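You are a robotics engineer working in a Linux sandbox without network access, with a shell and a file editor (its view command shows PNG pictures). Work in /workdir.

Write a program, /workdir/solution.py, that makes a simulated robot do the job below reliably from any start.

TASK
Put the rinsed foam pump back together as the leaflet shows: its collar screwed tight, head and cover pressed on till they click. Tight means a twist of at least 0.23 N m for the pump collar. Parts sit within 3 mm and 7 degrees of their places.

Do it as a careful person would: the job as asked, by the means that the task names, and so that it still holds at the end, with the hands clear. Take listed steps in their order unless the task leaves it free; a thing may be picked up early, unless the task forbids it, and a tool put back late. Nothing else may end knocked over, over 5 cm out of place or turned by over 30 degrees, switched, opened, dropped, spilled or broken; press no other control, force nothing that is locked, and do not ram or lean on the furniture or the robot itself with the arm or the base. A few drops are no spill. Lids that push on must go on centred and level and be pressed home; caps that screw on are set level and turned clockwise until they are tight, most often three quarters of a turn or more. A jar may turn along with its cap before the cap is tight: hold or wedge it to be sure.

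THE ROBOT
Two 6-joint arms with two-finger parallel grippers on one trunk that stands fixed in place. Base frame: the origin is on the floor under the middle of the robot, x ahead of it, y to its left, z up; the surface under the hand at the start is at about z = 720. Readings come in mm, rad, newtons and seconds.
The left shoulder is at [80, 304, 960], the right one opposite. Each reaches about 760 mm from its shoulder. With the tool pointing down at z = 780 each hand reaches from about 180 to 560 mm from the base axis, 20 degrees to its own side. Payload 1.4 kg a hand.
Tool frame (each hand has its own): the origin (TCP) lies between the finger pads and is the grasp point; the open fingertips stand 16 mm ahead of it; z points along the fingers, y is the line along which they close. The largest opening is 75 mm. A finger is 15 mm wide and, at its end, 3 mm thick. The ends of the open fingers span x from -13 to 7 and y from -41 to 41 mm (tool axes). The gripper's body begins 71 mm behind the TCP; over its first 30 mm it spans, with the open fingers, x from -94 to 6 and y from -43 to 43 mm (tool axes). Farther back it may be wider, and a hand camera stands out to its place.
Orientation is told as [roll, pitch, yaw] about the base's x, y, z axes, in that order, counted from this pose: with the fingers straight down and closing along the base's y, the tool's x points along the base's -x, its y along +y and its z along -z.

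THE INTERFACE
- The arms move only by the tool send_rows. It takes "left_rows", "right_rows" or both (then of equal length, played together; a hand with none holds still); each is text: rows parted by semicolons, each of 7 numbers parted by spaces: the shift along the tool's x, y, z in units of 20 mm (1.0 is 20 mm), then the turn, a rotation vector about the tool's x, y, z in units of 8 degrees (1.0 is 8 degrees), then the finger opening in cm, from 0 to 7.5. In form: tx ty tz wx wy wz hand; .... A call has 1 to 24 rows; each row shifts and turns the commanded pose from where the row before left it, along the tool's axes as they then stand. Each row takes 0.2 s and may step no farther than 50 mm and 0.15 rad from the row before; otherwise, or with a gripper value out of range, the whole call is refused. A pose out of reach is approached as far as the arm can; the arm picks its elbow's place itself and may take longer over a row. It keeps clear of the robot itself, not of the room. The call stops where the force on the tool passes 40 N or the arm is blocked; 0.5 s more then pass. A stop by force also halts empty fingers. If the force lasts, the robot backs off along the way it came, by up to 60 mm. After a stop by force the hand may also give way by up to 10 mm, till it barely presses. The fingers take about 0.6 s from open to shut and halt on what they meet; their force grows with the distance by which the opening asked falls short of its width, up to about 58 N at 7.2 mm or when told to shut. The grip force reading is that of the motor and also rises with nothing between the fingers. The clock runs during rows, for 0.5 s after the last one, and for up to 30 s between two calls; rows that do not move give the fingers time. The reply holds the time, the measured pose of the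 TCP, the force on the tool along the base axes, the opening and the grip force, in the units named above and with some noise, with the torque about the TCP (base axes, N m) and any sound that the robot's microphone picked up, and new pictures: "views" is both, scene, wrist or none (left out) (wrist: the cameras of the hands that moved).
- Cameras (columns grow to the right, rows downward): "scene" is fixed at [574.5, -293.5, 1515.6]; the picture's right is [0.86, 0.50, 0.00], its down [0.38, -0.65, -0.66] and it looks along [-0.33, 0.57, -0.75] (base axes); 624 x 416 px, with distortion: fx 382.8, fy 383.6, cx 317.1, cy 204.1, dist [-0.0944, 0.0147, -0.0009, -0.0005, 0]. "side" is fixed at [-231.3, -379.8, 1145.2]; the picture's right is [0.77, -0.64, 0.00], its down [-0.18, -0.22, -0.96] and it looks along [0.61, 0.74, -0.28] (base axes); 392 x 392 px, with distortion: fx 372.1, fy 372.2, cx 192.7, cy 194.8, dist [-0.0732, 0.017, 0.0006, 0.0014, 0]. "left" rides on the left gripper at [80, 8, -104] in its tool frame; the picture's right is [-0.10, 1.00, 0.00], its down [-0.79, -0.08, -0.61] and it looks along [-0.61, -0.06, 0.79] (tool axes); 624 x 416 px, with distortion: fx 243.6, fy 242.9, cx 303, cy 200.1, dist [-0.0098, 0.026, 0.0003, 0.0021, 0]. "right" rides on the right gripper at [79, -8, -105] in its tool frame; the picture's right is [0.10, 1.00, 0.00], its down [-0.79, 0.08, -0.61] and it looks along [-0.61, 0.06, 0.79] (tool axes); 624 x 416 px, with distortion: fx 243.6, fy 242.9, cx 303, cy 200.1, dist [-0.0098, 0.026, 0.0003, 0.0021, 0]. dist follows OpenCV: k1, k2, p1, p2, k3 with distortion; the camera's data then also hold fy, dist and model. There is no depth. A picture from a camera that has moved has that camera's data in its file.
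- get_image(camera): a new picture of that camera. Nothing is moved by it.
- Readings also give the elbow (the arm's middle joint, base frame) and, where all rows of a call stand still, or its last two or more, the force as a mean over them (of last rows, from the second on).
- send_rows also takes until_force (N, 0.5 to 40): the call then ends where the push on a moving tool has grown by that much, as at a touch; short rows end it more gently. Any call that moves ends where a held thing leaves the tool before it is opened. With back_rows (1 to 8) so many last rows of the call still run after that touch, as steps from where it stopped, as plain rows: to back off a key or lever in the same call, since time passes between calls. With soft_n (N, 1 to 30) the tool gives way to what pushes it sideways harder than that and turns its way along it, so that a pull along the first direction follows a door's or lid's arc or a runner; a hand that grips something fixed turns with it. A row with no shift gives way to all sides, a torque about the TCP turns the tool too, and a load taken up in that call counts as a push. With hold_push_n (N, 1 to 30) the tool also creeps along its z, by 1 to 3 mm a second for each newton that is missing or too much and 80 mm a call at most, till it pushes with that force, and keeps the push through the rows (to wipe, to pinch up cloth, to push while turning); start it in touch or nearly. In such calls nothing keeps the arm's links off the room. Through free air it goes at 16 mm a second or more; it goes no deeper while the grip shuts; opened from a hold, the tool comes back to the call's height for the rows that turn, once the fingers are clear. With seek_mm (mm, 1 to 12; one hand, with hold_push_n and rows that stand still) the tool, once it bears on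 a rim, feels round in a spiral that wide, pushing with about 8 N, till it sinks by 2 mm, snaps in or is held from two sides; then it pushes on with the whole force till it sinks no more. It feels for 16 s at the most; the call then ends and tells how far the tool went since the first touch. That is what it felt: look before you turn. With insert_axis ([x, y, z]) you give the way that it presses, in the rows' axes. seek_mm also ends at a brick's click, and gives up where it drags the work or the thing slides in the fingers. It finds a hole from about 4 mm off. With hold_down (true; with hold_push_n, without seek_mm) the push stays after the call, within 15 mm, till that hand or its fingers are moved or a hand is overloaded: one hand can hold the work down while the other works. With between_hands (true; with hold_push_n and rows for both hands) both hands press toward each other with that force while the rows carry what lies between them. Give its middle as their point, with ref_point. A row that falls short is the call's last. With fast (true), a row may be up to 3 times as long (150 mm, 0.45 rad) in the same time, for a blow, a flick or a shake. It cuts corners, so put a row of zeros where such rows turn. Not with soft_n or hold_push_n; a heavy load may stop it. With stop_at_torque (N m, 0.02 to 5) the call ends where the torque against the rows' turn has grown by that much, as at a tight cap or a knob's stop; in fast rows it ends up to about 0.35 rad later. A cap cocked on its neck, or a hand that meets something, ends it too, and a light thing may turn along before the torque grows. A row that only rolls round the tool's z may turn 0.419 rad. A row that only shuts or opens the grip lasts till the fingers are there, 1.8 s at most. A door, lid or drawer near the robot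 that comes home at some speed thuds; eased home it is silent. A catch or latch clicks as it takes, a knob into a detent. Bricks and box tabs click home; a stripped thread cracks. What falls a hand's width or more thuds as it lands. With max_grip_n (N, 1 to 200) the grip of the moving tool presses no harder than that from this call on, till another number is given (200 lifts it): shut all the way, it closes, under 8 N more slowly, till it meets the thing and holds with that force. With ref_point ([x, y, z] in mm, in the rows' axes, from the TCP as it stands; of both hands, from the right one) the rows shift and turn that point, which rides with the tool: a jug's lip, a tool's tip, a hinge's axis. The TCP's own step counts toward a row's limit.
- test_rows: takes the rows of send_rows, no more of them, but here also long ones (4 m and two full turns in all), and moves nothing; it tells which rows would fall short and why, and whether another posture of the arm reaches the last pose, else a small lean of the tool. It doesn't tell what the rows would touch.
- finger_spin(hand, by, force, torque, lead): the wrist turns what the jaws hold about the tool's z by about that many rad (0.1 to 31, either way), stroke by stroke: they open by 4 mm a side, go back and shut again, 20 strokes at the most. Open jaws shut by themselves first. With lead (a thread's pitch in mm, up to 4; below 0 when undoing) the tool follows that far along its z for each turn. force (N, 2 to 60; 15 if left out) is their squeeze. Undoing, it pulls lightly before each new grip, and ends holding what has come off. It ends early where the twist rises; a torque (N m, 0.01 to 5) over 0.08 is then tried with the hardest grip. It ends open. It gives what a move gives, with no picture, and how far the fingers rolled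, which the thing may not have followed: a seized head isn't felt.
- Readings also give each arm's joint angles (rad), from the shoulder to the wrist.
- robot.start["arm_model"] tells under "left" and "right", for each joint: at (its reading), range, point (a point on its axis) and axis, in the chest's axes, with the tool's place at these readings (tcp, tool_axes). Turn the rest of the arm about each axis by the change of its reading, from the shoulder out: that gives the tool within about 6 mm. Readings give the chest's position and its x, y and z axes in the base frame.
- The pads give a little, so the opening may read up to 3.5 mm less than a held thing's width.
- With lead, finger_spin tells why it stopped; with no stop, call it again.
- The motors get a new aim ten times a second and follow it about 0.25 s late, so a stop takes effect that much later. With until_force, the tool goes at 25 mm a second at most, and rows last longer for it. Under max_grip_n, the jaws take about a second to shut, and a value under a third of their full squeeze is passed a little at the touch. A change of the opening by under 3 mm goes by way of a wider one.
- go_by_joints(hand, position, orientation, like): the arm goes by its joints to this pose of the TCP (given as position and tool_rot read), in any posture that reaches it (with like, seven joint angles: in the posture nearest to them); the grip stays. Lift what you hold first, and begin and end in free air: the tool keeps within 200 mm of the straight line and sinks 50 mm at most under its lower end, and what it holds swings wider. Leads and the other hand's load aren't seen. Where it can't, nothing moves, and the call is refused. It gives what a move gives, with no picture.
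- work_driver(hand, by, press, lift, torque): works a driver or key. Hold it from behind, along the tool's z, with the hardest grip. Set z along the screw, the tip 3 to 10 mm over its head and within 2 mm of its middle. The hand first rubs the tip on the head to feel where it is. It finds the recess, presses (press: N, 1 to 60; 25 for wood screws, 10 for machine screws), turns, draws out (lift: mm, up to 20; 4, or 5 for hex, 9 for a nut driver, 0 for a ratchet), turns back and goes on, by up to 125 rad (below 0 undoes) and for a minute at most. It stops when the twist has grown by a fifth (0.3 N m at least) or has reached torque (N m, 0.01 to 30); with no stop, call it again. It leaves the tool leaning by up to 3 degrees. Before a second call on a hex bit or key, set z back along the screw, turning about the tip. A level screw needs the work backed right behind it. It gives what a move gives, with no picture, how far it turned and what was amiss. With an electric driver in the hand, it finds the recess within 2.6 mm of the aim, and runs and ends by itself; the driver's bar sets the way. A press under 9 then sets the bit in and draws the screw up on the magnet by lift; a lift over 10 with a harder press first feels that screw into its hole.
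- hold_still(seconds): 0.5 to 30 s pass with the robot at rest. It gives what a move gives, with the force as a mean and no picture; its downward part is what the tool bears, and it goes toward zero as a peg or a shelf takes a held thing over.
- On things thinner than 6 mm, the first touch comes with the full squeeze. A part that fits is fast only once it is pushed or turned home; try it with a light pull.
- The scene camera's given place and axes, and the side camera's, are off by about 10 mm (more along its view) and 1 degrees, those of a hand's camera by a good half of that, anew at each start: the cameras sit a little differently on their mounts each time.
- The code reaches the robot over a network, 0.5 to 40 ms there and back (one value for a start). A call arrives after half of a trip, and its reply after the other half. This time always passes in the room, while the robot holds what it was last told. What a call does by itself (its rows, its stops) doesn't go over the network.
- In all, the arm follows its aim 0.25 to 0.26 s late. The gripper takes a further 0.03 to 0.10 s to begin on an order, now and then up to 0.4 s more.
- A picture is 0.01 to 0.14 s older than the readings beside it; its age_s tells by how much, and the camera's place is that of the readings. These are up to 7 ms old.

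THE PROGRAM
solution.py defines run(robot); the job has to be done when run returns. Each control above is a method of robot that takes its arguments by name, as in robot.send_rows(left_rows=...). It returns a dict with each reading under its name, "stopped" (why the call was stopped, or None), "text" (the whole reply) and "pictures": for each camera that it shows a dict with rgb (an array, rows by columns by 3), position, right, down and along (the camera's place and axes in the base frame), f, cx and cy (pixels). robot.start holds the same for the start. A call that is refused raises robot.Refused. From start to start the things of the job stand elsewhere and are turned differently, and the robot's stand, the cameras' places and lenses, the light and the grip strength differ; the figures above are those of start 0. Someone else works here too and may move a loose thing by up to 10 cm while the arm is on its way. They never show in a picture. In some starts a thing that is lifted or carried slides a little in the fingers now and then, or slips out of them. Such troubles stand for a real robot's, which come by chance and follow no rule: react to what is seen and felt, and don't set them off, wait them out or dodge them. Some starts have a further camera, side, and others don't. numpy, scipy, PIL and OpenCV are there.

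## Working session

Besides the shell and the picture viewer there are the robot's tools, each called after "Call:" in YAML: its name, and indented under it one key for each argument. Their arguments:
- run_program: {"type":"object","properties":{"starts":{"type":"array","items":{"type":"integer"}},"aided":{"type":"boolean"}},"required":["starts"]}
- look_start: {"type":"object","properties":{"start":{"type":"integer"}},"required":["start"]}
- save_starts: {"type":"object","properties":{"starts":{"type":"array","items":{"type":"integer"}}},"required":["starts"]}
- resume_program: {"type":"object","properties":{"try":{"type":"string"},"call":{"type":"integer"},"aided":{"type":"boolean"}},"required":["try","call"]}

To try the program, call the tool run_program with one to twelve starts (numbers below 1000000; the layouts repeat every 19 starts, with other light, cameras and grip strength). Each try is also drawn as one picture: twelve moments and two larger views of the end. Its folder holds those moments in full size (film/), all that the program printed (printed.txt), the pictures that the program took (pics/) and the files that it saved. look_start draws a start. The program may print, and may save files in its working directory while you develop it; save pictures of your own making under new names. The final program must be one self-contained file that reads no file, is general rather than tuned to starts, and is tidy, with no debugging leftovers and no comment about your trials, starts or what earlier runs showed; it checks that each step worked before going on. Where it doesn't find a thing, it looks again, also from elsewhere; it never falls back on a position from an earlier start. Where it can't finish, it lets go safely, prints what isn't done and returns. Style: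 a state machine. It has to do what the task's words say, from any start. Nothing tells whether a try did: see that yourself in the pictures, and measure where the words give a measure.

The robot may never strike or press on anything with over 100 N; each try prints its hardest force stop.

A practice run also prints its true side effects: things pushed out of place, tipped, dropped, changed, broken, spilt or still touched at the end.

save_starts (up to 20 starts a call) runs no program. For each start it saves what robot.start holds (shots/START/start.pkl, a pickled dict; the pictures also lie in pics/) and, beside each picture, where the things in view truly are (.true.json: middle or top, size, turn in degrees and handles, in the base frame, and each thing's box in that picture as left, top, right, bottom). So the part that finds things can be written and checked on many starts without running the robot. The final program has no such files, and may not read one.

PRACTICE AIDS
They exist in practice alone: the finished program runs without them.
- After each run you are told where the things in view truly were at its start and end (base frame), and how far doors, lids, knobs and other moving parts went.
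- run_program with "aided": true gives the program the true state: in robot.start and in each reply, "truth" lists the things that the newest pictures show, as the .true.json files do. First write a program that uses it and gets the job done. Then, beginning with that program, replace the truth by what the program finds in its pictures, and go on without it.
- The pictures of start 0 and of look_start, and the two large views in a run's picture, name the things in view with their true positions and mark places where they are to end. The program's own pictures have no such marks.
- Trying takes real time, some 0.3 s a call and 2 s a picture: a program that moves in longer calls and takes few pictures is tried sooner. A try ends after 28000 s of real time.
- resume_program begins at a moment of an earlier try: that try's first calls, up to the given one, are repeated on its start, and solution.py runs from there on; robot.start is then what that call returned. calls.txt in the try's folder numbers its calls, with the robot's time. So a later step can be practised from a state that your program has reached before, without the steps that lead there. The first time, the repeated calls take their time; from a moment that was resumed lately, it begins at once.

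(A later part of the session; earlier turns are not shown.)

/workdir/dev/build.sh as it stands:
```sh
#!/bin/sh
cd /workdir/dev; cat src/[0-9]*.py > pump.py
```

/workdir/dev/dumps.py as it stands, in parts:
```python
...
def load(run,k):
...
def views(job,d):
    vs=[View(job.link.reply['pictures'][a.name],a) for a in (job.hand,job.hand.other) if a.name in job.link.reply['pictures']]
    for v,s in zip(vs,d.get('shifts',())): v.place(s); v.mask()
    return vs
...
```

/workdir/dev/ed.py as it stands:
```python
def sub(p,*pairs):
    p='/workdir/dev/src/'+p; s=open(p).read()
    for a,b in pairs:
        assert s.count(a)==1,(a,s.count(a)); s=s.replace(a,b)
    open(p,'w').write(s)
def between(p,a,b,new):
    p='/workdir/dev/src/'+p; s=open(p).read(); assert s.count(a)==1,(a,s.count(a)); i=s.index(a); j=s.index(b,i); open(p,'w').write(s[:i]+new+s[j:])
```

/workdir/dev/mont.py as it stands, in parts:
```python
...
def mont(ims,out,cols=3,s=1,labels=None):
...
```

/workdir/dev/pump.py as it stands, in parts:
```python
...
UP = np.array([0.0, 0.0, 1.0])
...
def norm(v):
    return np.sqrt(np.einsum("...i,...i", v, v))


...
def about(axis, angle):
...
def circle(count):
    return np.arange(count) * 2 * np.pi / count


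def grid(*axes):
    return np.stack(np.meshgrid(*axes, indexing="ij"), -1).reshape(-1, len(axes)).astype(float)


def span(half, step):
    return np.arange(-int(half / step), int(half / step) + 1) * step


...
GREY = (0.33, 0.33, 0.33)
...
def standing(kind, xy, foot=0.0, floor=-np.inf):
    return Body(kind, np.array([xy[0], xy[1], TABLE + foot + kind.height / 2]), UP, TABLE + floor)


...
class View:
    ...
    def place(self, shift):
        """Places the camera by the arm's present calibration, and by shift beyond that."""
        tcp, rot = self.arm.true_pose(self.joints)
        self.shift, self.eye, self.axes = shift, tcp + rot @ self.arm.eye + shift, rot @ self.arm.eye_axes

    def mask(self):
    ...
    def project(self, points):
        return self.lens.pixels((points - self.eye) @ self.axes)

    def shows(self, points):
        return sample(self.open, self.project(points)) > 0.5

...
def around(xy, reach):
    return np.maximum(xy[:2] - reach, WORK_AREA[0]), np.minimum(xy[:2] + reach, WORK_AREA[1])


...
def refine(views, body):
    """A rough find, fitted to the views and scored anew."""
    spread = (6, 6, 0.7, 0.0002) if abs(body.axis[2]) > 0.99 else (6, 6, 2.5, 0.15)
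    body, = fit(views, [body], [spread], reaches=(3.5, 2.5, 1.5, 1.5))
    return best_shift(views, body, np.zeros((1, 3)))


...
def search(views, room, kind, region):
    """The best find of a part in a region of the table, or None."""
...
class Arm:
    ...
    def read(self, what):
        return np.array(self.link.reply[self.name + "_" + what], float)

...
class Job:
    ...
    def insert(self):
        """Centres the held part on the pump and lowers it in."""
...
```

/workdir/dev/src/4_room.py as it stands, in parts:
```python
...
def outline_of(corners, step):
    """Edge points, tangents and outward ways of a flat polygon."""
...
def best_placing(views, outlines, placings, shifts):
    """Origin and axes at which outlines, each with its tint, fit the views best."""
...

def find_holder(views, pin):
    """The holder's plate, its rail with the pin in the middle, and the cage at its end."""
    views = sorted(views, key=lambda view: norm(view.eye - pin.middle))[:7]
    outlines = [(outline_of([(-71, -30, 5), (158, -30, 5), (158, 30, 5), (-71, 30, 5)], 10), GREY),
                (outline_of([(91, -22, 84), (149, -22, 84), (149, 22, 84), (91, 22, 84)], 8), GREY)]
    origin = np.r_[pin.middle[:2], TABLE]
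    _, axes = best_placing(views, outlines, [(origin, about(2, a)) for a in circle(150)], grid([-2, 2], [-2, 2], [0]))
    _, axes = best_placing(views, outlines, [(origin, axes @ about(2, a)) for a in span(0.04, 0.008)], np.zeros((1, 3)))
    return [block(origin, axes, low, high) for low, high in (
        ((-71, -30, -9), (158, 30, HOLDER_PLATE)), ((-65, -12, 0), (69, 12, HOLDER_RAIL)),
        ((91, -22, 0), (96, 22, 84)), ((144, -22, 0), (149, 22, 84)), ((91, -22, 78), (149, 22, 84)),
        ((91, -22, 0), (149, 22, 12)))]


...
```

Call:
run_program:
  starts: [14,33,52,71,90,109]
  aided: true

```text
start 14: the program ran to its end; ended at 449 s after 189 calls; force stops 0; side effects: none; picture: runs/036_start14/film.png
truly, at the start (base frame, mm): pump bottle middle [332.0, 207.0, 779.0], turned -36.0 degrees; pump barrel middle [392.0, 420.0, 731.0], turned -89.0 degrees; pump spring middle [521.0, 381.0, 743.0], turned -160.0 degrees; valve pin middle [364.0, 362.0, 748.0], turned -78.0 degrees; pump piston middle [450.0, 470.0, 743.0], turned -111.0 degrees; foam mesh middle [508.0, 246.0, 730.0], turned -42.0 degrees; pump collar middle [280.0, 29.0, 735.0], turned -148.0 degrees; pump head middle [394.0, 284.0, 734.0], turned -85.0 degrees; pump cover middle [419.0, 74.0, 747.0], turned -50.0 degrees; filter housing middle [355.0, -145.0, 785.0], turned -90.0 degrees; parts holder middle [408.0, 371.0, 762.0], turned -78.0 degrees; filter housing middle [443.0, -145.0, 785.0], turned -90.0 degrees; drip grid middle [277.0, -200.0, 733.0], turned -90.0 degrees; sediment cartridge middle [355.0, -240.0, 777.0], turned -90.0 degrees; filter housing middle [531.0, -145.0, 785.0], turned -90.0 degrees; carbon cartridge middle [443.0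, -240.0, 777.0], turned -90.0 degrees
truly, at the end (base frame, mm): pump bottle middle [332.0, 207.0, 779.0], turned -36.0 degrees; pump barrel middle [392.0, 420.0, 731.0], turned -89.0 degrees; pump spring middle [521.0, 381.0, 743.0], turned -160.0 degrees; valve pin middle [364.0, 362.0, 748.0], turned -78.0 degrees; pump piston middle [450.0, 470.0, 743.0], turned -111.0 degrees; foam mesh middle [508.0, 246.0, 730.0], turned -42.0 degrees; pump collar middle [280.0, 29.0, 735.0], turned -148.0 degrees; pump head middle [394.0, 284.0, 734.0], turned -85.0 degrees; pump cover middle [419.0, 74.0, 747.0], turned -50.0 degrees; sediment cartridge middle [355.0, -240.0, 777.0], turned -90.0 degrees; seal ring middle [295.0, -352.0, 734.0], turned -90.0 degrees; filter housing middle [355.0, -145.0, 785.0], turned -90.0 degrees; drip grid middle [277.0, -200.0, 733.0], turned -90.0 degrees; seal ring middle [295.0, -440.0, 734.0], turned -90.0 degrees; carbon cartridge middle [443.0, -240.0, 777.0], turned -90.0 degrees; seal rest middle [295.0, -440.0, 726.0], turned -90.0 degrees
setback: the spring is nowhere to be seen
setback: the spring is not on the pump
setback: the spring is nowhere to be seen
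Not done: the spring is not fitted; the pin is not fitted; the piston is not fitted; the c
END calls 189 pics 51 real 677 cpu 138 setbacks 6 MB 325

start 33: the program ran to its end; ended at 522 s after 242 calls; force stops 0; side effects: none; picture: runs/036_start33/film.png
truly, at the start (base frame, mm): pump bottle middle [332.0, 207.0, 779.0], turned -36.0 degrees; pump barrel middle [392.0, 420.0, 731.0], turned -89.0 degrees; pump spring middle [521.0, 381.0, 743.0], turned -160.0 degrees; valve pin middle [364.0, 362.0, 748.0], turned -78.0 degrees; pump piston middle [450.0, 470.0, 743.0], turned -111.0 degrees; foam mesh middle [508.0, 246.0, 730.0], turned -42.0 degrees; pump collar middle [280.0, 29.0, 735.0], turned -148.0 degrees; pump head middle [394.0, 284.0, 734.0], turned -85.0 degrees; pump cover middle [419.0, 74.0, 747.0], turned -50.0 degrees; filter housing middle [355.0, -145.0, 785.0], turned -90.0 degrees; filter housing middle [443.0, -145.0, 785.0], turned -90.0 degrees; drip grid middle [277.0, -200.0, 733.0], turned -90.0 degrees; parts holder middle [408.0, 371.0, 762.0], turned -78.0 degrees; sediment cartridge middle [355.0, -240.0, 777.0], turned -90.0 degrees; filter housing middle [531.0, -145.0, 785.0], turned -90.0 degrees; carbon cartridge middle [443.0, -240.0, 777.0], turned -90.0 degrees
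truly, at the end (base frame, mm): pump bottle middle [332.0, 207.0, 779.0], turned -36.0 degrees; pump barrel middle [392.0, 420.0, 731.0], turned -89.0 degrees; pump spring middle [515.0, 385.0, 743.0], turned -142.0 degrees; valve pin middle [361.0, 361.0, 748.0], turned -78.0 degrees; pump piston middle [450.0, 470.0, 743.0], turned -111.0 degrees; foam mesh middle [508.0, 246.0, 730.0], turned -42.0 degrees; pump collar middle [280.0, 29.0, 735.0], turned -148.0 degrees; pump head middle [394.0, 284.0, 734.0], turned -85.0 degrees; pump cover middle [419.0, 74.0, 747.0], turned -50.0 degrees; sediment cartridge middle [355.0, -240.0, 777.0], turned -90.0 degrees; seal ring middle [295.0, -352.0, 734.0], turned -90.0 degrees; filter housing middle [355.0, -145.0, 785.0], turned -90.0 degrees; drip grid middle [277.0, -200.0, 733.0], turned -90.0 degrees; seal ring middle [295.0, -440.0, 734.0], turned -90.0 degrees; carbon cartridge middle [443.0, -240.0, 777.0], turned -90.0 degrees; seal rest middle [295.0, -440.0, 726.0], turned -90.0 degrees
setback: the spring is not where it seemed to be
setback: the spring is nowhere to be seen
setback: the spring is not on the pump
Not done: the spring is not fitted; the pin is not fitted; the piston is not fitted; the c
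END calls 242 pics 65 real 759 cpu 149 setbacks 6 MB 350

start 52: the program ran to its end; ended at 152 s after 75 calls; force stops 0; side effects: pump spring is still touched; picture: runs/036_start52/film.png
truly, at the start (base frame, mm): pump bottle middle [332.0, 207.0, 779.0], turned -36.0 degrees; pump barrel middle [392.0, 420.0, 731.0], turned -89.0 degrees; pump spring middle [521.0, 381.0, 743.0], turned -160.0 degrees; valve pin middle [364.0, 362.0, 748.0], turned -78.0 degrees; pump piston middle [450.0, 470.0, 743.0], turned -111.0 degrees; foam mesh middle [508.0, 246.0, 730.0], turned -42.0 degrees; pump collar middle [280.0, 29.0, 735.0], turned -148.0 degrees; pump head middle [394.0, 284.0, 734.0], turned -85.0 degrees; pump cover middle [419.0, 74.0, 747.0], turned -50.0 degrees; filter housing middle [355.0, -145.0, 785.0], turned -90.0 degrees; filter housing middle [443.0, -145.0, 785.0], turned -90.0 degrees; parts holder middle [408.0, 371.0, 762.0], turned -78.0 degrees; drip grid middle [277.0, -200.0, 733.0], turned -90.0 degrees; sediment cartridge middle [355.0, -240.0, 777.0], turned -90.0 degrees; filter housing middle [531.0, -145.0, 785.0], turned -90.0 degrees; carbon cartridge middle [443.0, -240.0, 777.0], turned -90.0 degrees
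truly, at the end (base frame, mm): pump bottle middle [332.0, 207.0, 779.0], turned -36.0 degrees; pump barrel middle [392.0, 420.0, 731.0], turned -89.0 degrees; pump spring middle [512.0, 385.0, 790.0], turned -158.0 degrees; valve pin middle [359.0, 362.0, 748.0], turned -78.0 degrees; pump piston middle [450.0, 470.0, 743.0], turned -111.0 degrees; foam mesh middle [508.0, 246.0, 730.0], turned -42.0 degrees; pump collar middle [280.0, 29.0, 735.0], turned -148.0 degrees; pump head middle [394.0, 284.0, 734.0], turned -85.0 degrees; pump cover middle [419.0, 74.0, 747.0], turned -50.0 degrees; parts holder middle [400.0, 370.0, 762.0], turned -78.0 degrees; leaflet middle [689.0, 220.0, 853.0], turned -90.0 degrees; sediment cartridge middle [355.0, -240.0, 777.0], turned -90.0 degrees; seal ring middle [295.0, -352.0, 734.0], turned -90.0 degrees; filter housing middle [355.0, -145.0, 785.0], turned -90.0 degrees; drip grid middle [277.0, -200.0, 733.0], turned -90.0 degrees; seal ring middle [295.0, -440.0, 734.0], turned -90.0 degrees
setback: a finger met something at the spring
END calls 75 pics 25 real 302 cpu 63 setbacks 1 MB 230

start 71: the program ran to its end; ended at 300 s after 132 calls; force stops 0; side effects: pump spring is still touched; picture: runs/036_start71/film.png
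truly, at the start (base frame, mm): pump bottle middle [332.0, 207.0, 779.0], turned -36.0 degrees; pump barrel middle [392.0, 420.0, 731.0], turned -89.0 degrees; pump spring middle [521.0, 381.0, 743.0], turned -160.0 degrees; valve pin middle [364.0, 362.0, 748.0], turned -78.0 degrees; pump piston middle [450.0, 470.0, 743.0], turned -111.0 degrees; foam mesh middle [508.0, 246.0, 730.0], turned -42.0 degrees; pump collar middle [280.0, 29.0, 735.0], turned -148.0 degrees; pump head middle [394.0, 284.0, 734.0], turned -85.0 degrees; pump cover middle [419.0, 74.0, 747.0], turned -50.0 degrees; filter housing middle [355.0, -145.0, 785.0], turned -90.0 degrees; parts holder middle [408.0, 371.0, 762.0], turned -78.0 degrees; filter housing middle [443.0, -145.0, 785.0], turned -90.0 degrees; drip grid middle [277.0, -200.0, 733.0], turned -90.0 degrees; sediment cartridge middle [355.0, -240.0, 777.0], turned -90.0 degrees; filter housing middle [531.0, -145.0, 785.0], turned -90.0 degrees; carbon cartridge middle [443.0, -240.0, 777.0], turned -90.0 degrees
truly, at the end (base frame, mm): pump bottle middle [332.0, 207.0, 779.0], turned -36.0 degrees; pump barrel middle [392.0, 420.0, 731.0], turned -89.0 degrees; pump spring middle [518.0, 380.0, 787.0], turned -156.0 degrees; valve pin middle [361.0, 363.0, 748.0], turned -77.0 degrees; pump piston middle [450.0, 470.0, 743.0], turned -111.0 degrees; foam mesh middle [508.0, 246.0, 730.0], turned -42.0 degrees; pump collar middle [280.0, 29.0, 735.0], turned -148.0 degrees; pump head middle [394.0, 284.0, 734.0], turned -85.0 degrees; pump cover middle [419.0, 74.0, 747.0], turned -50.0 degrees; parts holder middle [405.0, 374.0, 762.0], turned -77.0 degrees; leaflet middle [689.0, 220.0, 853.0], turned -90.0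 degrees; sediment cartridge middle [355.0, -240.0, 777.0], turned -90.0 degrees; seal ring middle [295.0, -352.0, 734.0], turned -90.0 degrees; filter housing middle [355.0, -145.0, 785.0], turned -90.0 degrees; drip grid middle [277.0, -200.0, 733.0], turned -90.0 degrees; seal ring middle [295.0, -440.0, 734.0], turned -90.0 degrees
setback: the spring is not where it seemed to be
END calls 132 pics 38 real 468 cpu 89 setbacks 1 MB 289

start 90: the program ran to its end; ended at 450 s after 207 calls; force stops 0; side effects: none; picture: runs/036_start90/film.png
truly, at the start (base frame, mm): pump bottle middle [332.0, 207.0, 779.0], turned -36.0 degrees; pump barrel middle [392.0, 420.0, 731.0], turned -89.0 degrees; pump spring middle [521.0, 381.0, 743.0], turned -160.0 degrees; valve pin middle [364.0, 362.0, 748.0], turned -78.0 degrees; pump piston middle [450.0, 470.0, 743.0], turned -111.0 degrees; foam mesh middle [508.0, 246.0, 730.0], turned -42.0 degrees; pump collar middle [280.0, 29.0, 735.0], turned -148.0 degrees; pump head middle [394.0, 284.0, 734.0], turned -85.0 degrees; pump cover middle [419.0, 74.0, 747.0], turned -50.0 degrees; filter housing middle [355.0, -145.0, 785.0], turned -90.0 degrees; parts holder middle [408.0, 371.0, 762.0], turned -78.0 degrees; filter housing middle [443.0, -145.0, 785.0], turned -90.0 degrees; drip grid middle [277.0, -200.0, 733.0], turned -90.0 degrees; sediment cartridge middle [355.0, -240.0, 777.0], turned -90.0 degrees; filter housing middle [531.0, -145.0, 785.0], turned -90.0 degrees; carbon cartridge middle [443.0, -240.0, 777.0], turned -90.0 degrees
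truly, at the end (base frame, mm): pump bottle middle [332.0, 207.0, 779.0], turned -36.0 degrees; pump barrel middle [392.0, 420.0, 731.0], turned -89.0 degrees; pump spring middle [531.0, 386.0, 727.0], turned -73.0 degrees; valve pin middle [359.0, 361.0, 748.0], turned -79.0 degrees; pump piston middle [450.0, 470.0, 743.0], turned -111.0 degrees; foam mesh middle [508.0, 246.0, 730.0], turned -42.0 degrees; pump collar middle [280.0, 29.0, 735.0], turned -148.0 degrees; pump head middle [394.0, 284.0, 734.0], turned -85.0 degrees; pump cover middle [419.0, 74.0, 747.0], turned -50.0 degrees; sediment cartridge middle [355.0, -240.0, 777.0], turned -90.0 degrees; seal ring middle [295.0, -352.0, 734.0], turned -90.0 degrees; filter housing middle [355.0, -145.0, 785.0], turned -90.0 degrees; drip grid middle [277.0, -200.0, 733.0], turned -90.0 degrees; seal ring middle [295.0, -440.0, 734.0], turned -90.0 degrees; carbon cartridge middle [443.0, -240.0, 777.0], turned -90.0 degrees; seal rest middle [295.0, -440.0, 726.0], turned -90.0 degrees
setback: the spring is not between the fingers
setback: the spring is nowhere to be seen
setback: the spring is not on the pump
Not done: the spring is not fitted; the pin is not fitted; the piston is not fitted; the c
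END calls 207 pics 58 real 686 cpu 137 setbacks 6 MB 330

start 109: the program ran to its end; ended at 130 s after 58 calls; force stops 0; side effects: pump spring is still touched; picture: runs/036_start109/film.png
truly, at the start (base frame, mm): pump bottle middle [332.0, 207.0, 779.0], turned -36.0 degrees; pump barrel middle [392.0, 420.0, 731.0], turned -89.0 degrees; pump spring middle [521.0, 381.0, 743.0], turned -160.0 degrees; valve pin middle [364.0, 362.0, 748.0], turned -78.0 degrees; pump piston middle [450.0, 470.0, 743.0], turned -111.0 degrees; foam mesh middle [508.0, 246.0, 730.0], turned -42.0 degrees; pump collar middle [280.0, 29.0, 735.0], turned -148.0 degrees; pump head middle [394.0, 284.0, 734.0], turned -85.0 degrees; pump cover middle [419.0, 74.0, 747.0], turned -50.0 degrees; filter housing middle [355.0, -145.0, 785.0], turned -90.0 degrees; parts holder middle [408.0, 371.0, 762.0], turned -78.0 degrees; filter housing middle [443.0, -145.0, 785.0], turned -90.0 degrees; drip grid middle [277.0, -200.0, 733.0], turned -90.0 degrees; sediment cartridge middle [355.0, -240.0, 777.0], turned -90.0 degrees; filter housing middle [531.0, -145.0, 785.0], turned -90.0 degrees; carbon cartridge middle [443.0, -240.0, 777.0], turned -90.0 degrees
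truly, at the end (base frame, mm): pump bottle middle [332.0, 207.0, 779.0], turned -36.0 degrees; pump barrel middle [392.0, 420.0, 731.0], turned -89.0 degrees; pump spring middle [514.0, 383.0, 786.0], turned -156.0 degrees; valve pin middle [358.0, 361.0, 748.0], turned -78.0 degrees; pump piston middle [450.0, 470.0, 743.0], turned -111.0 degrees; foam mesh middle [508.0, 246.0, 730.0], turned -42.0 degrees; pump collar middle [280.0, 29.0, 735.0], turned -148.0 degrees; pump head middle [394.0, 284.0, 734.0], turned -85.0 degrees; pump cover middle [419.0, 74.0, 747.0], turned -50.0 degrees; parts holder middle [402.0, 370.0, 762.0], turned -78.0 degrees; leaflet middle [689.0, 220.0, 853.0], turned -90.0 degrees; sediment cartridge middle [355.0, -240.0, 777.0], turned -90.0 degrees; seal ring middle [295.0, -352.0, 734.0], turned -90.0 degrees; filter housing middle [355.0, -145.0, 785.0], turned -90.0 degrees; drip grid middle [277.0, -200.0, 733.0], turned -90.0 degrees; seal ring middle [295.0, -440.0, 734.0], turned -90.0 degrees
END calls 58 pics 21 real 264 cpu 55 setbacks 0 MB 227
```

```bash
cd /workdir; for s in 14 33 52 71 90 109; do echo "== $s"; grep -v "hunt.*None" runs/036_start$s/log.txt | cut -c1-150 | head -24; done
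```

```text
== 14
SURVEY bottle call0 real2 sim0
  002 study(2) [529.  380.7 743. ] s0.70 tilt0 T[ 8.  -0.3  0. ] 0
FETCH spring call43 real242 sim103
setback: the spring cannot be gripped where it seems to be
RECOVER spring call43 real245 sim103
  008 hunt spring at [530. 380.] [532.6 378.5 743. ] s0.60 tilt0 T[11.6 -2.5 -0. ] 0 T [521. 381. 743.]
  010 study(2) None
setback: the spring is nowhere to be seen
RECOVER spring call111 real455 sim271
CHECK spring call113 real459 sim277
  020_seen_barrel l d[2.5 1.7 0.2] s1.23 tilt80 T[13.7 -1.1  0.4] 81
  bore 0.0 447.25
  020_peer_spring PEER None T[-179.5 -176.6   57. ] 0
setback: the spring is not on the pump
RECOVER spring call118 real472 sim288
  021 hunt spring at [370. 220.] [533.4 375.6 738. ] s0.61 tilt0 T[12.4 -5.4 -5. ] 0 T [521. 381. 743.]
  023 study(2) None
  026 hunt spring at [290. 300.] [415.  426.2 724.9] s0.64 tilt95 T[-106.    45.2  -18.1] 0 T [521. 381. 743.]
  028 study(2) None
setback: the spring is nowhere to be seen
GIVE_UP spring call187 real671 sim440
Not done: the spring is not fitted; the pin is not fitted; the piston is not fitted; the collar is not fitted; the mesh is not fitted; the head is not
END calls 189 pics 51 real 677 cpu 138 setbacks 6 MB 325
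== 33
SURVEY bottle call0 real2 sim0
  002 study(2) [530.2 378.2 742.9] s0.61 tilt0 T[ 9.2 -2.8 -0.1] 0
FETCH spring call44 real236 sim104
setback: the spring cannot be gripped where it seems to be
RECOVER spring call44 real238 sim104
  006 hunt spring at [470. 420.] [323.7 491.4 724.5] s0.61 tilt93 T[-197.3  110.4  -18.5] 0 T [521. 381. 743.]
  008 study(2) None
  011 hunt spring at [530. 380.] [532.3 387.2 738. ] s0.67 tilt0 T[11.3  6.2 -5. ] 0 T [521. 381. 743.]
  013 study(2) [531.  388.  737.9] s0.63 tilt0 T[10.   7.  -5.1] 0
  015 study(2) [532.5 386.9 738.2] s0.65 tilt0 T[11.5  5.9 -4.8] 0
FETCH spring call92 real385 sim220
  grip l pinch32 play22 aside-3 lean0.15 m-1.7 
  gap 0.0 10.0
setback: the spring is not between the fingers
RECOVER spring call110 real414 sim246
  026 hunt spring at [370. 420.] [527.6 389.7 738. ] s0.73 tilt0 T[12.6  4.7 -5. ] 0 T [515. 385. 743.]
  028 study(2) [526.2 387.4 743. ] s0.68 tilt0 T[11.2  2.4  0. ] 0
  030 study(2) None
setback: the spring is not where it seemed to be
RECOVER spring call161 real541 sim345
  036 hunt spring at [490. 340.] [596.4 198.  726. ] s0.65 tilt91 T[  81.4 -187.   -17. ] 0 T [515. 385. 743.]
  038 study(2) None
setback: the spring is nowhere to be seen
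RECOVER spring call235 real744 sim505
== 52
SURVEY bottle call0 real1 sim0
  002 study(2) [532.  381.4 743.1] s0.66 tilt0 T[11.   0.4  0.1] 0
FETCH spring call43 real228 sim99
  grip l pinch32 play22 aside-3 lean0.15 m-1.7 
   [53] stopped in row 5 (left hand): the force on the tool changed by as much as was asked; the commanded pose now lies on the row's line, as far alo
setback: a finger met something at the spring
RECOVER spring call53 real252 sim115
  006 study(2) [530.5 378.8 743. ] s0.67 tilt0 T[ 9.5 -5.2  0. ] 0
FETCH spring call62 real272 sim130
  grip l pinch32 play11 aside3 lean0.00 m-3.2 
  gap 8.8 10.0
  009_seen_spring l d[ 3. -2.  0.] s0.17 tilt0 T[21.7 -8.8  0.3] 0
END calls 75 pics 25 real 302 cpu 63 setbacks 1 MB 230
== 71
SURVEY bottle call0 real2 sim0
  002 study(2) None
setback: the spring is not where it seemed to be
RECOVER spring call43 real230 sim102
  015 hunt spring at [530. 380.] [530.  375.9 738.3] s0.63 tilt0 T[ 9.  -5.1 -4.7] 0 T [521. 381. 743.]
  017 study(2) [528.1 375.7 738.3] s0.64 tilt0 T[ 7.1 -5.3 -4.7] 0
  019 study(2) [527.5 377.9 743. ] s0.63 tilt0 T[ 6.5 -3.1 -0. ] 0
FETCH spring call119 real441 sim279
  grip l pinch32 play22 aside-3 lean0.00 m-2.1 
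  gap 8.8 10.0
  022_seen_spring l d[ 8.  -6.6  0. ] s0.00 tilt0 T[ 16.3 -10.1   0.8] 1
END calls 132 pics 38 real 468 cpu 89 setbacks 1 MB 289
== 90
SURVEY bottle call0 real1 sim0
  002 study(2) None
setback: the spring is not where it seemed to be
RECOVER spring call44 real243 sim104
  005 hunt spring at [490. 340.] [547.7 411.4 723.4] s0.75 tilt91 T[ 26.7  30.4 -19.6] 0 T [521. 381. 743.]
  007 study(2) [532.7 381.9 743. ] s0.71 tilt0 T[11.7  0.9  0. ] 0
  009 study(2) [529.6 379.5 743. ] s0.65 tilt0 T[ 8.6 -1.5  0. ] 0
FETCH spring call71 real304 sim152
setback: the spring cannot be gripped where it seems to be
RECOVER spring call71 real307 sim152
  012 hunt spring at [510. 340.] [469.  489.1 724.6] s0.63 tilt85 T[-52.  108.1 -18.4] 0 T [521. 381. 743.]
  014 study(2) None
  016 hunt spring at [470. 460.] [534.7 389.3 737.9] s0.60 tilt0 T[13.7  8.3 -5.1] 0 T [521. 381. 743.]
  018 study(2) [531.2 383.1 743.4] s0.66 tilt0 T[10.2  2.1  0.4] 0
  020 study(2) [532.4 385.2 743. ] s0.64 tilt0 T[11.4  4.2 -0. ] 0
FETCH spring call113 real412 sim238
  grip l pinch32 play22 aside-3 lean0.15 m-2.2 
  gap 0.0 10.0
setback: the spring is not between the fingers
RECOVER spring call128 real444 sim262
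  024 hunt spring at [550. 400.] [543.3 388.6 725.1] s0.62 tilt88 T[12.3  2.6 -1.9] 99 T [531. 386. 727.]
  026 study(2) None
setback: the spring is nowhere to be seen
RECOVER spring call201 real672 sim435
== 109
SURVEY bottle call0 real1 sim0
  002 study(2) [528.  382.4 737.9] s0.61 tilt0 T[ 7.   1.4 -5.1] 0
FETCH spring call45 real234 sim107
  grip l pinch32 play22 aside0 lean0.00 m-2.0 
  gap 8.7 10.0
  005_seen_spring l d[-0.6 -4.  -0. ] s0.00 tilt1 T[12.2 -5.7 -4.2] 1
END calls 58 pics 21 real 264 cpu 55 setbacks 0 MB 227
```

```bash
cd /workdir/dev; cat > t_cage.py <<'E'
exec(open('/workdir/dev/dumps.py').read())
def crop(v,c,half,lines=(),pts=()):
    im=(255*np.clip(v.rgb*0.55,0,1)**0.8).astype(np.uint8)[:,:,::-1].copy(); u=v.project(c); half=half*243/norm(c-v.eye); sc=420/(2*half)
    M=np.array([[sc,0,(half-u[0])*sc],[0,sc,(half-u[1])*sc]]); im=cv2.warpAffine(im,M,(420,420),flags=cv2.INTER_CUBIC)
    for p in pts: cv2.circle(im,tuple(np.round((M@np.r_[v.project(p),1])*8).astype(int)),7,(0,0,255),-1,cv2.LINE_AA,3)
    return im
if __name__=='__main__':
    ims=[];L=[]
    for run,ks in (('036_start52',(1,2,3,4)),('036_start71',(1,2,20,21)),('036_start109',(1,2,3,4))):
        for k in ks:
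            job,d=load(run,k); v,=views(job,d); m,ax,h=job.room.blocks['holder'][4]
            pts=[b[0]+b[1]@(b[2]*s) for b in job.room.blocks['holder'][2:4] for s in grid([-1,1],[-1,1],[-0.88,1])]
            ims.append(crop(v,m-25*UP+15*ax[:,0],75,pts=pts)); L.append('%s %d'%(run[4:],k))
    mont(ims,'/tmp/m.png',4,1,L)
E
python3 t_cage.py
```

```text
(no output)
```

View /tmp/m.png

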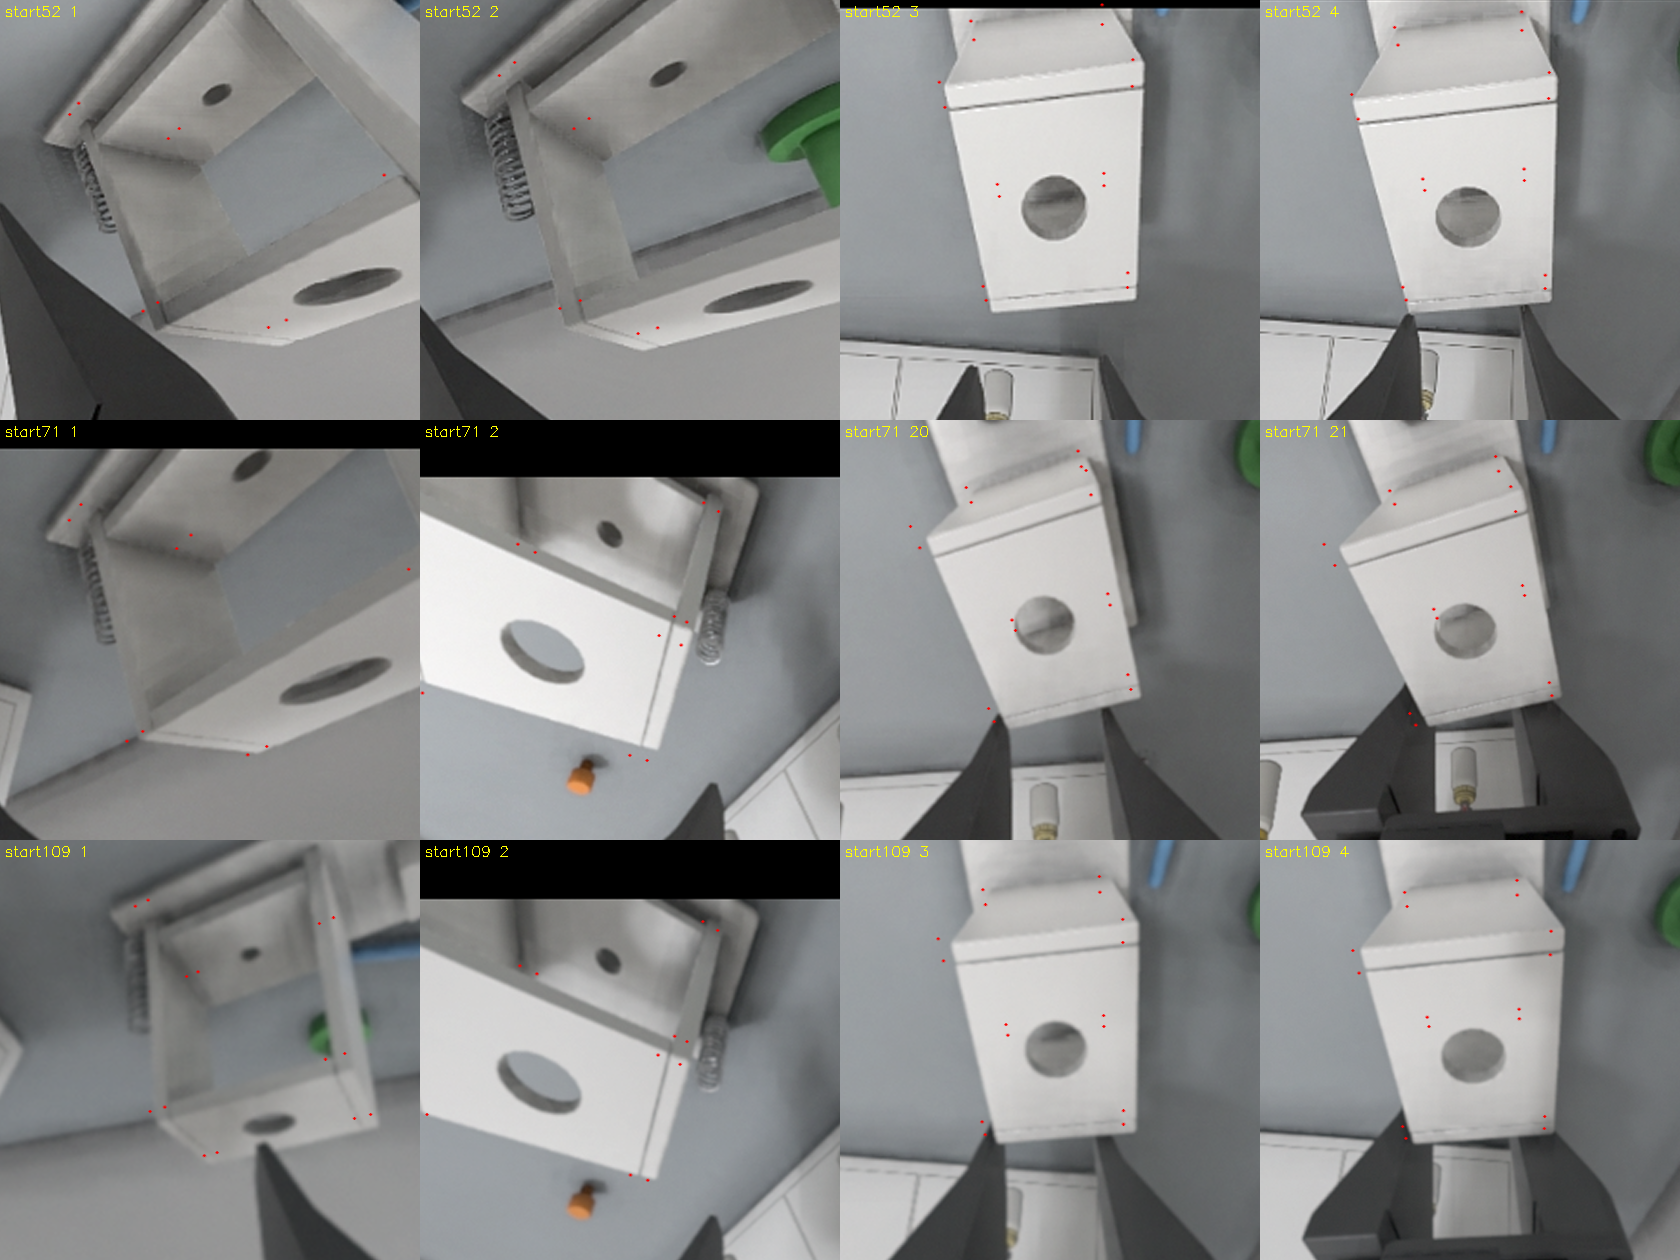

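```bash
cd /workdir/dev; cat > /tmp/e.py <<'E'
from ed import *
between('4_room.py','def find_holder(views, pin):','    origin = np.r_[pin.middle','''def cage_top():
    """The outlines of the white top of the holder's cage and of the hole in it, in the holder's axes."""
    hole = outline_of([120, 0, 84] + 8.5 * about(2, circle(20))[:, :, 0], 9) * np.array([1, 1, -1])[:, None, None]
    return [(outline_of([(91, -22, 84), (149, -22, 84), (149, 22, 84), (91, 22, 84)], 4), GREY), (hole, GREY)]


def align(view, holder):
    """Shifts a view's camera so that it sees the holder's cage where the map has it."""
    middle, axes, _ = holder[4]
    found = origin = middle - axes @ [120, 0, 81]
    for steps in (span(10, 1), span(1.2, 0.3)):
        found, _ = best_placing([view], cage_top(), [(found, axes)], grid(steps, steps, steps))
    view.place(view.shift + origin - found)
    view.mask()


def find_holder(views, pin):
    """The holder's plate, its rail with the pin in the middle, and the cage at its end."""
    views = sorted(views, key=lambda view: norm(view.eye - pin.middle))[:7]
    outlines = [(outline_of([(-71, -30, 5), (158, -30, 5), (158, 30, 5), (-71, 30, 5)], 10), GREY), cage_top()[0]]
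''')
E
PYTHONPATH=. python3 /tmp/e.py; sh build.sh; cat > /tmp/a.py <<'E'
import sys; sys.path.insert(0,'/workdir/dev')
from t_cage import *
ims=[];L=[]
for run,ks in (('036_start52',(1,2,3,4)),('036_start71',(1,2,20,21)),('036_start109',(1,2,3,4))):
    for k in ks:
        job,d=load(run,k); v,=views(job,d); H=job.room.blocks['holder']; m,ax,h=H[4]; align(v,H); o=m-ax@[120,0,81]
        pts=[o+ax@p for e,_ in cage_top() for p in e[0]]+[o+ax@p for p in [(149,-22,5),(149,22,5),(158,-30,5),(158,30,5),(157.5,-14.1,5),(157.5,-14.1,41)]]
        ims.append(crop(v,m-25*UP+15*ax[:,0],75,pts=pts)); L.append('%s %d %s'%(run[4:],k,v.shift.round(1)))
mont(ims,'/tmp/m.png',4,1,L)
E
python3 /tmp/a.py
```

```text
(no output)
```

View /tmp/m.png

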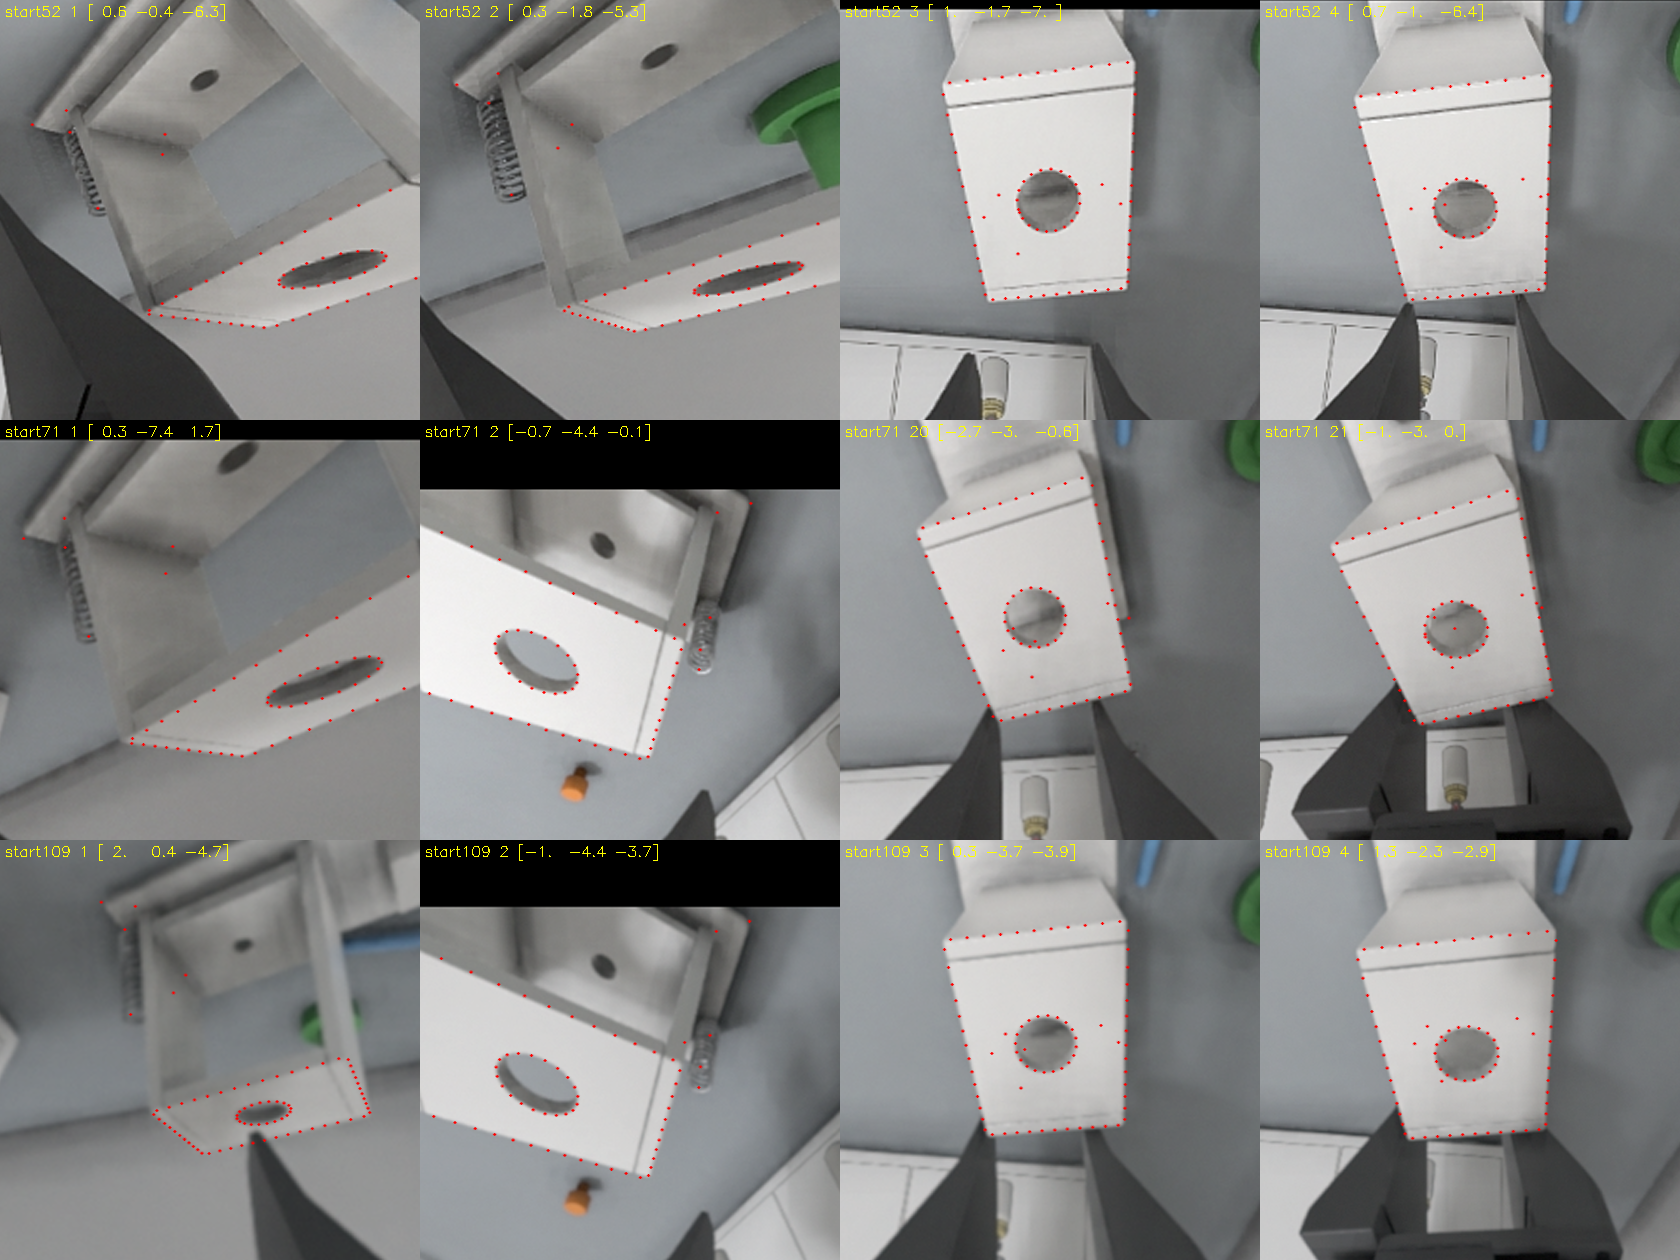

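```bash
cd /workdir/dev; cat > t_spr.py <<'E'
import os; os.environ['OMP_NUM_THREADS']=os.environ['OPENBLAS_NUM_THREADS']='1'
from t_cage import *; import re
def pairs(pat):
    for lg in sorted(glob.glob('/workdir/runs/%s/log.txt'%pat)):
        run=lg.split('/')[3]
        for m in re.finditer(r'(\d+) study\(2\)',open(lg).read()): yield run,int(m[1])
if __name__=='__main__':
  for run,k in pairs('036_*'):
    (j1,d1),(job,d)=load(run,k-1),load(run,k); vs=views(j1,d1)+views(job,d); H=job.room.blocks['holder']; m,ax,h=H[4]; o=m-ax@[120,0,81]
    rays=[(v.eye,v.axes[:,2]) for v in vs]; T=np.array(d['T']['spring']['centre']) if 'spring' in d['T'] else None
    near=all(v.shows(o+ax@[157.5,-14,30]) and norm(v.eye-o-ax@[157.5,-14,30])<270 for v in vs)
    if not near: continue
    for v in vs: align(v,H)
    b=search(vs,job.room,SPRING,around(o+ax@[157.5,-14,30],58))
    tr=refine(vs,standing(SPRING,o+ax@[157.5,-14,0],5))
    print(run,k,b and ((b.middle-o)@ax,round(b.axis[2],2),round(b.score,2)),'| at truth',(tr.middle-o)@ax,round(tr.score,2),[v.shift for v in vs])
E
python3 t_spr.py
```

```text
036_start109 2 None | at truth [157.6 -11.9  22.9] 0.4 [array([ 2. ,  0.4, -4.7]), array([-1. , -4.4, -3.7])]
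036_start14 2 (array([156.4, -11.2,  23.2]), np.float64(1.0), np.float64(0.68)) | at truth [156.6 -12.4  23.4] 0.63 [array([ 1.7, -1.9, -2.7]), array([-0.3, -3.3, -3.3])]
036_start14 10 None | at truth [157.2 -10.8  22.8] 0.56 [array([ 1.6, -1.1, -2.3]), array([ 0. , -4. , -5.3])]
036_start14 23 None | at truth [156.5 -12.4  22.7] 0.51 [array([ 1.6, -1.8, -2.6]), array([-1.3, -4.3, -4. ])]
036_start33 2 (array([157.2, -12.3,  23.1]), np.float64(1.0), np.float64(0.72)) | at truth [157.2 -12.4  23.1] 0.72 [array([ 0.7, -0.6, -5.7]), array([-1. , -2.3, -7. ])]
036_start33 13 (array([156.9, -12. ,  23. ]), np.float64(1.0), np.float64(0.72)) | at truth [156.8 -12.2  23.2] 0.77 [array([ 2. , -0.6, -5.7]), array([ 0.3, -3. , -7. ])]
036_start33 15 (array([156.8, -12.2,  23. ]), np.float64(1.0), np.float64(0.69)) | at truth [157.3 -11.6  22.6] 0.64 [array([ 1. ,  0.2, -5.3]), array([ 0.7, -2.7, -6.7])]
036_start33 28 (array([155.9,  -6.7,  23. ]), np.float64(1.0), np.float64(0.69)) | at truth [155.4  -9.1  22.9] 0.69 [array([ 3.3, -2.6, -7. ]), array([ 1.3,  0.1, -5.7])]
036_start33 30 (array([154.5,  -6.5,  22.9]), np.float64(1.0), np.float64(0.77)) | at truth [155.6 -14.9  23. ] 0.4 [array([ 3. ,  0.9, -6.6]), array([ 1.7, -2.6, -6.9])]
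036_start52 2 (array([157., -13.,  23.]), np.float64(1.0), np.float64(0.79)) | at truth [157. -13.  23.] 0.79 [array([ 0.6, -0.4, -6.3]), array([ 0.3, -1.8, -5.3])]
036_start52 6 (array([156.9, -11.9,  23. ]), np.float64(1.0), np.float64(0.72)) | at truth [157.3 -10.9  22.7] 0.73 [array([ 0.3, -1.4, -6.3]), array([ 0.3, -4.7, -7.7])]
036_start71 2 None | at truth [157.1 -11.9  22.8] 0.57 [array([ 0.3, -7.4,  1.7]), array([-0.7, -4.4, -0.1])]
036_start71 17 None | at truth [157.3 -11.3  22.9] 0.18 [array([11.2, 11.2, 11.2]), array([-0.7, -4.1,  0.2])]
036_start71 19 None | at truth [156.9 -11.6  23.1] 0.54 [array([ 3.2,  4.2, -1.8]), array([-0.6, -4.6,  0.1])]
036_start90 2 (array([157.9, -11.5,  23.3]), np.float64(1.0), np.float64(0.71)) | at truth [157.8 -11.6  23.3] 0.71 [array([ 2.6,  2.2, -9.3]), array([-1.7, -2.4, -9.1])]
036_start90 7 (array([158. , -10.6,  23.1]), np.float64(1.0), np.float64(0.71)) | at truth [158.  -10.7  23.2] 0.72 [array([ 1.3, -1.3, -7.9]), array([ 0.3,  2.7, -8.7])]
036_start90 9 (array([157.6, -11.3,  23. ]), np.float64(1.0), np.float64(0.71)) | at truth [158.  -10.6  22.7] 0.6 [array([ 2.3,  0.9, -8.3]), array([ -0.3,  -3.6, -10. ])]
036_start90 18 (array([157. , -12.2,  23. ]), np.float64(1.0), np.float64(0.69)) | at truth [157.4 -11.6  22.7] 0.71 [array([ 2. ,  2.3, -8.3]), array([ -0.3,  -3.3, -10. ])]
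036_start90 20 (array([157.5, -11.4,  22.9]), np.float64(1.0), np.float64(0.76)) | at truth [157.5 -11.6  23. ] 0.77 [array([ 2. ,  2.2, -8.3]), array([ -2.6,  -3.7, -10. ])]
036_start90 26 (array([174.2,  -6.3,   5.5]), np.float64(0.03), np.float64(0.65)) | at truth [157.3 -15.1  23. ] 0.04 [array([ 8.3,  3.2, -8.3]), array([ 4.7, -2. , -9.7])]
```

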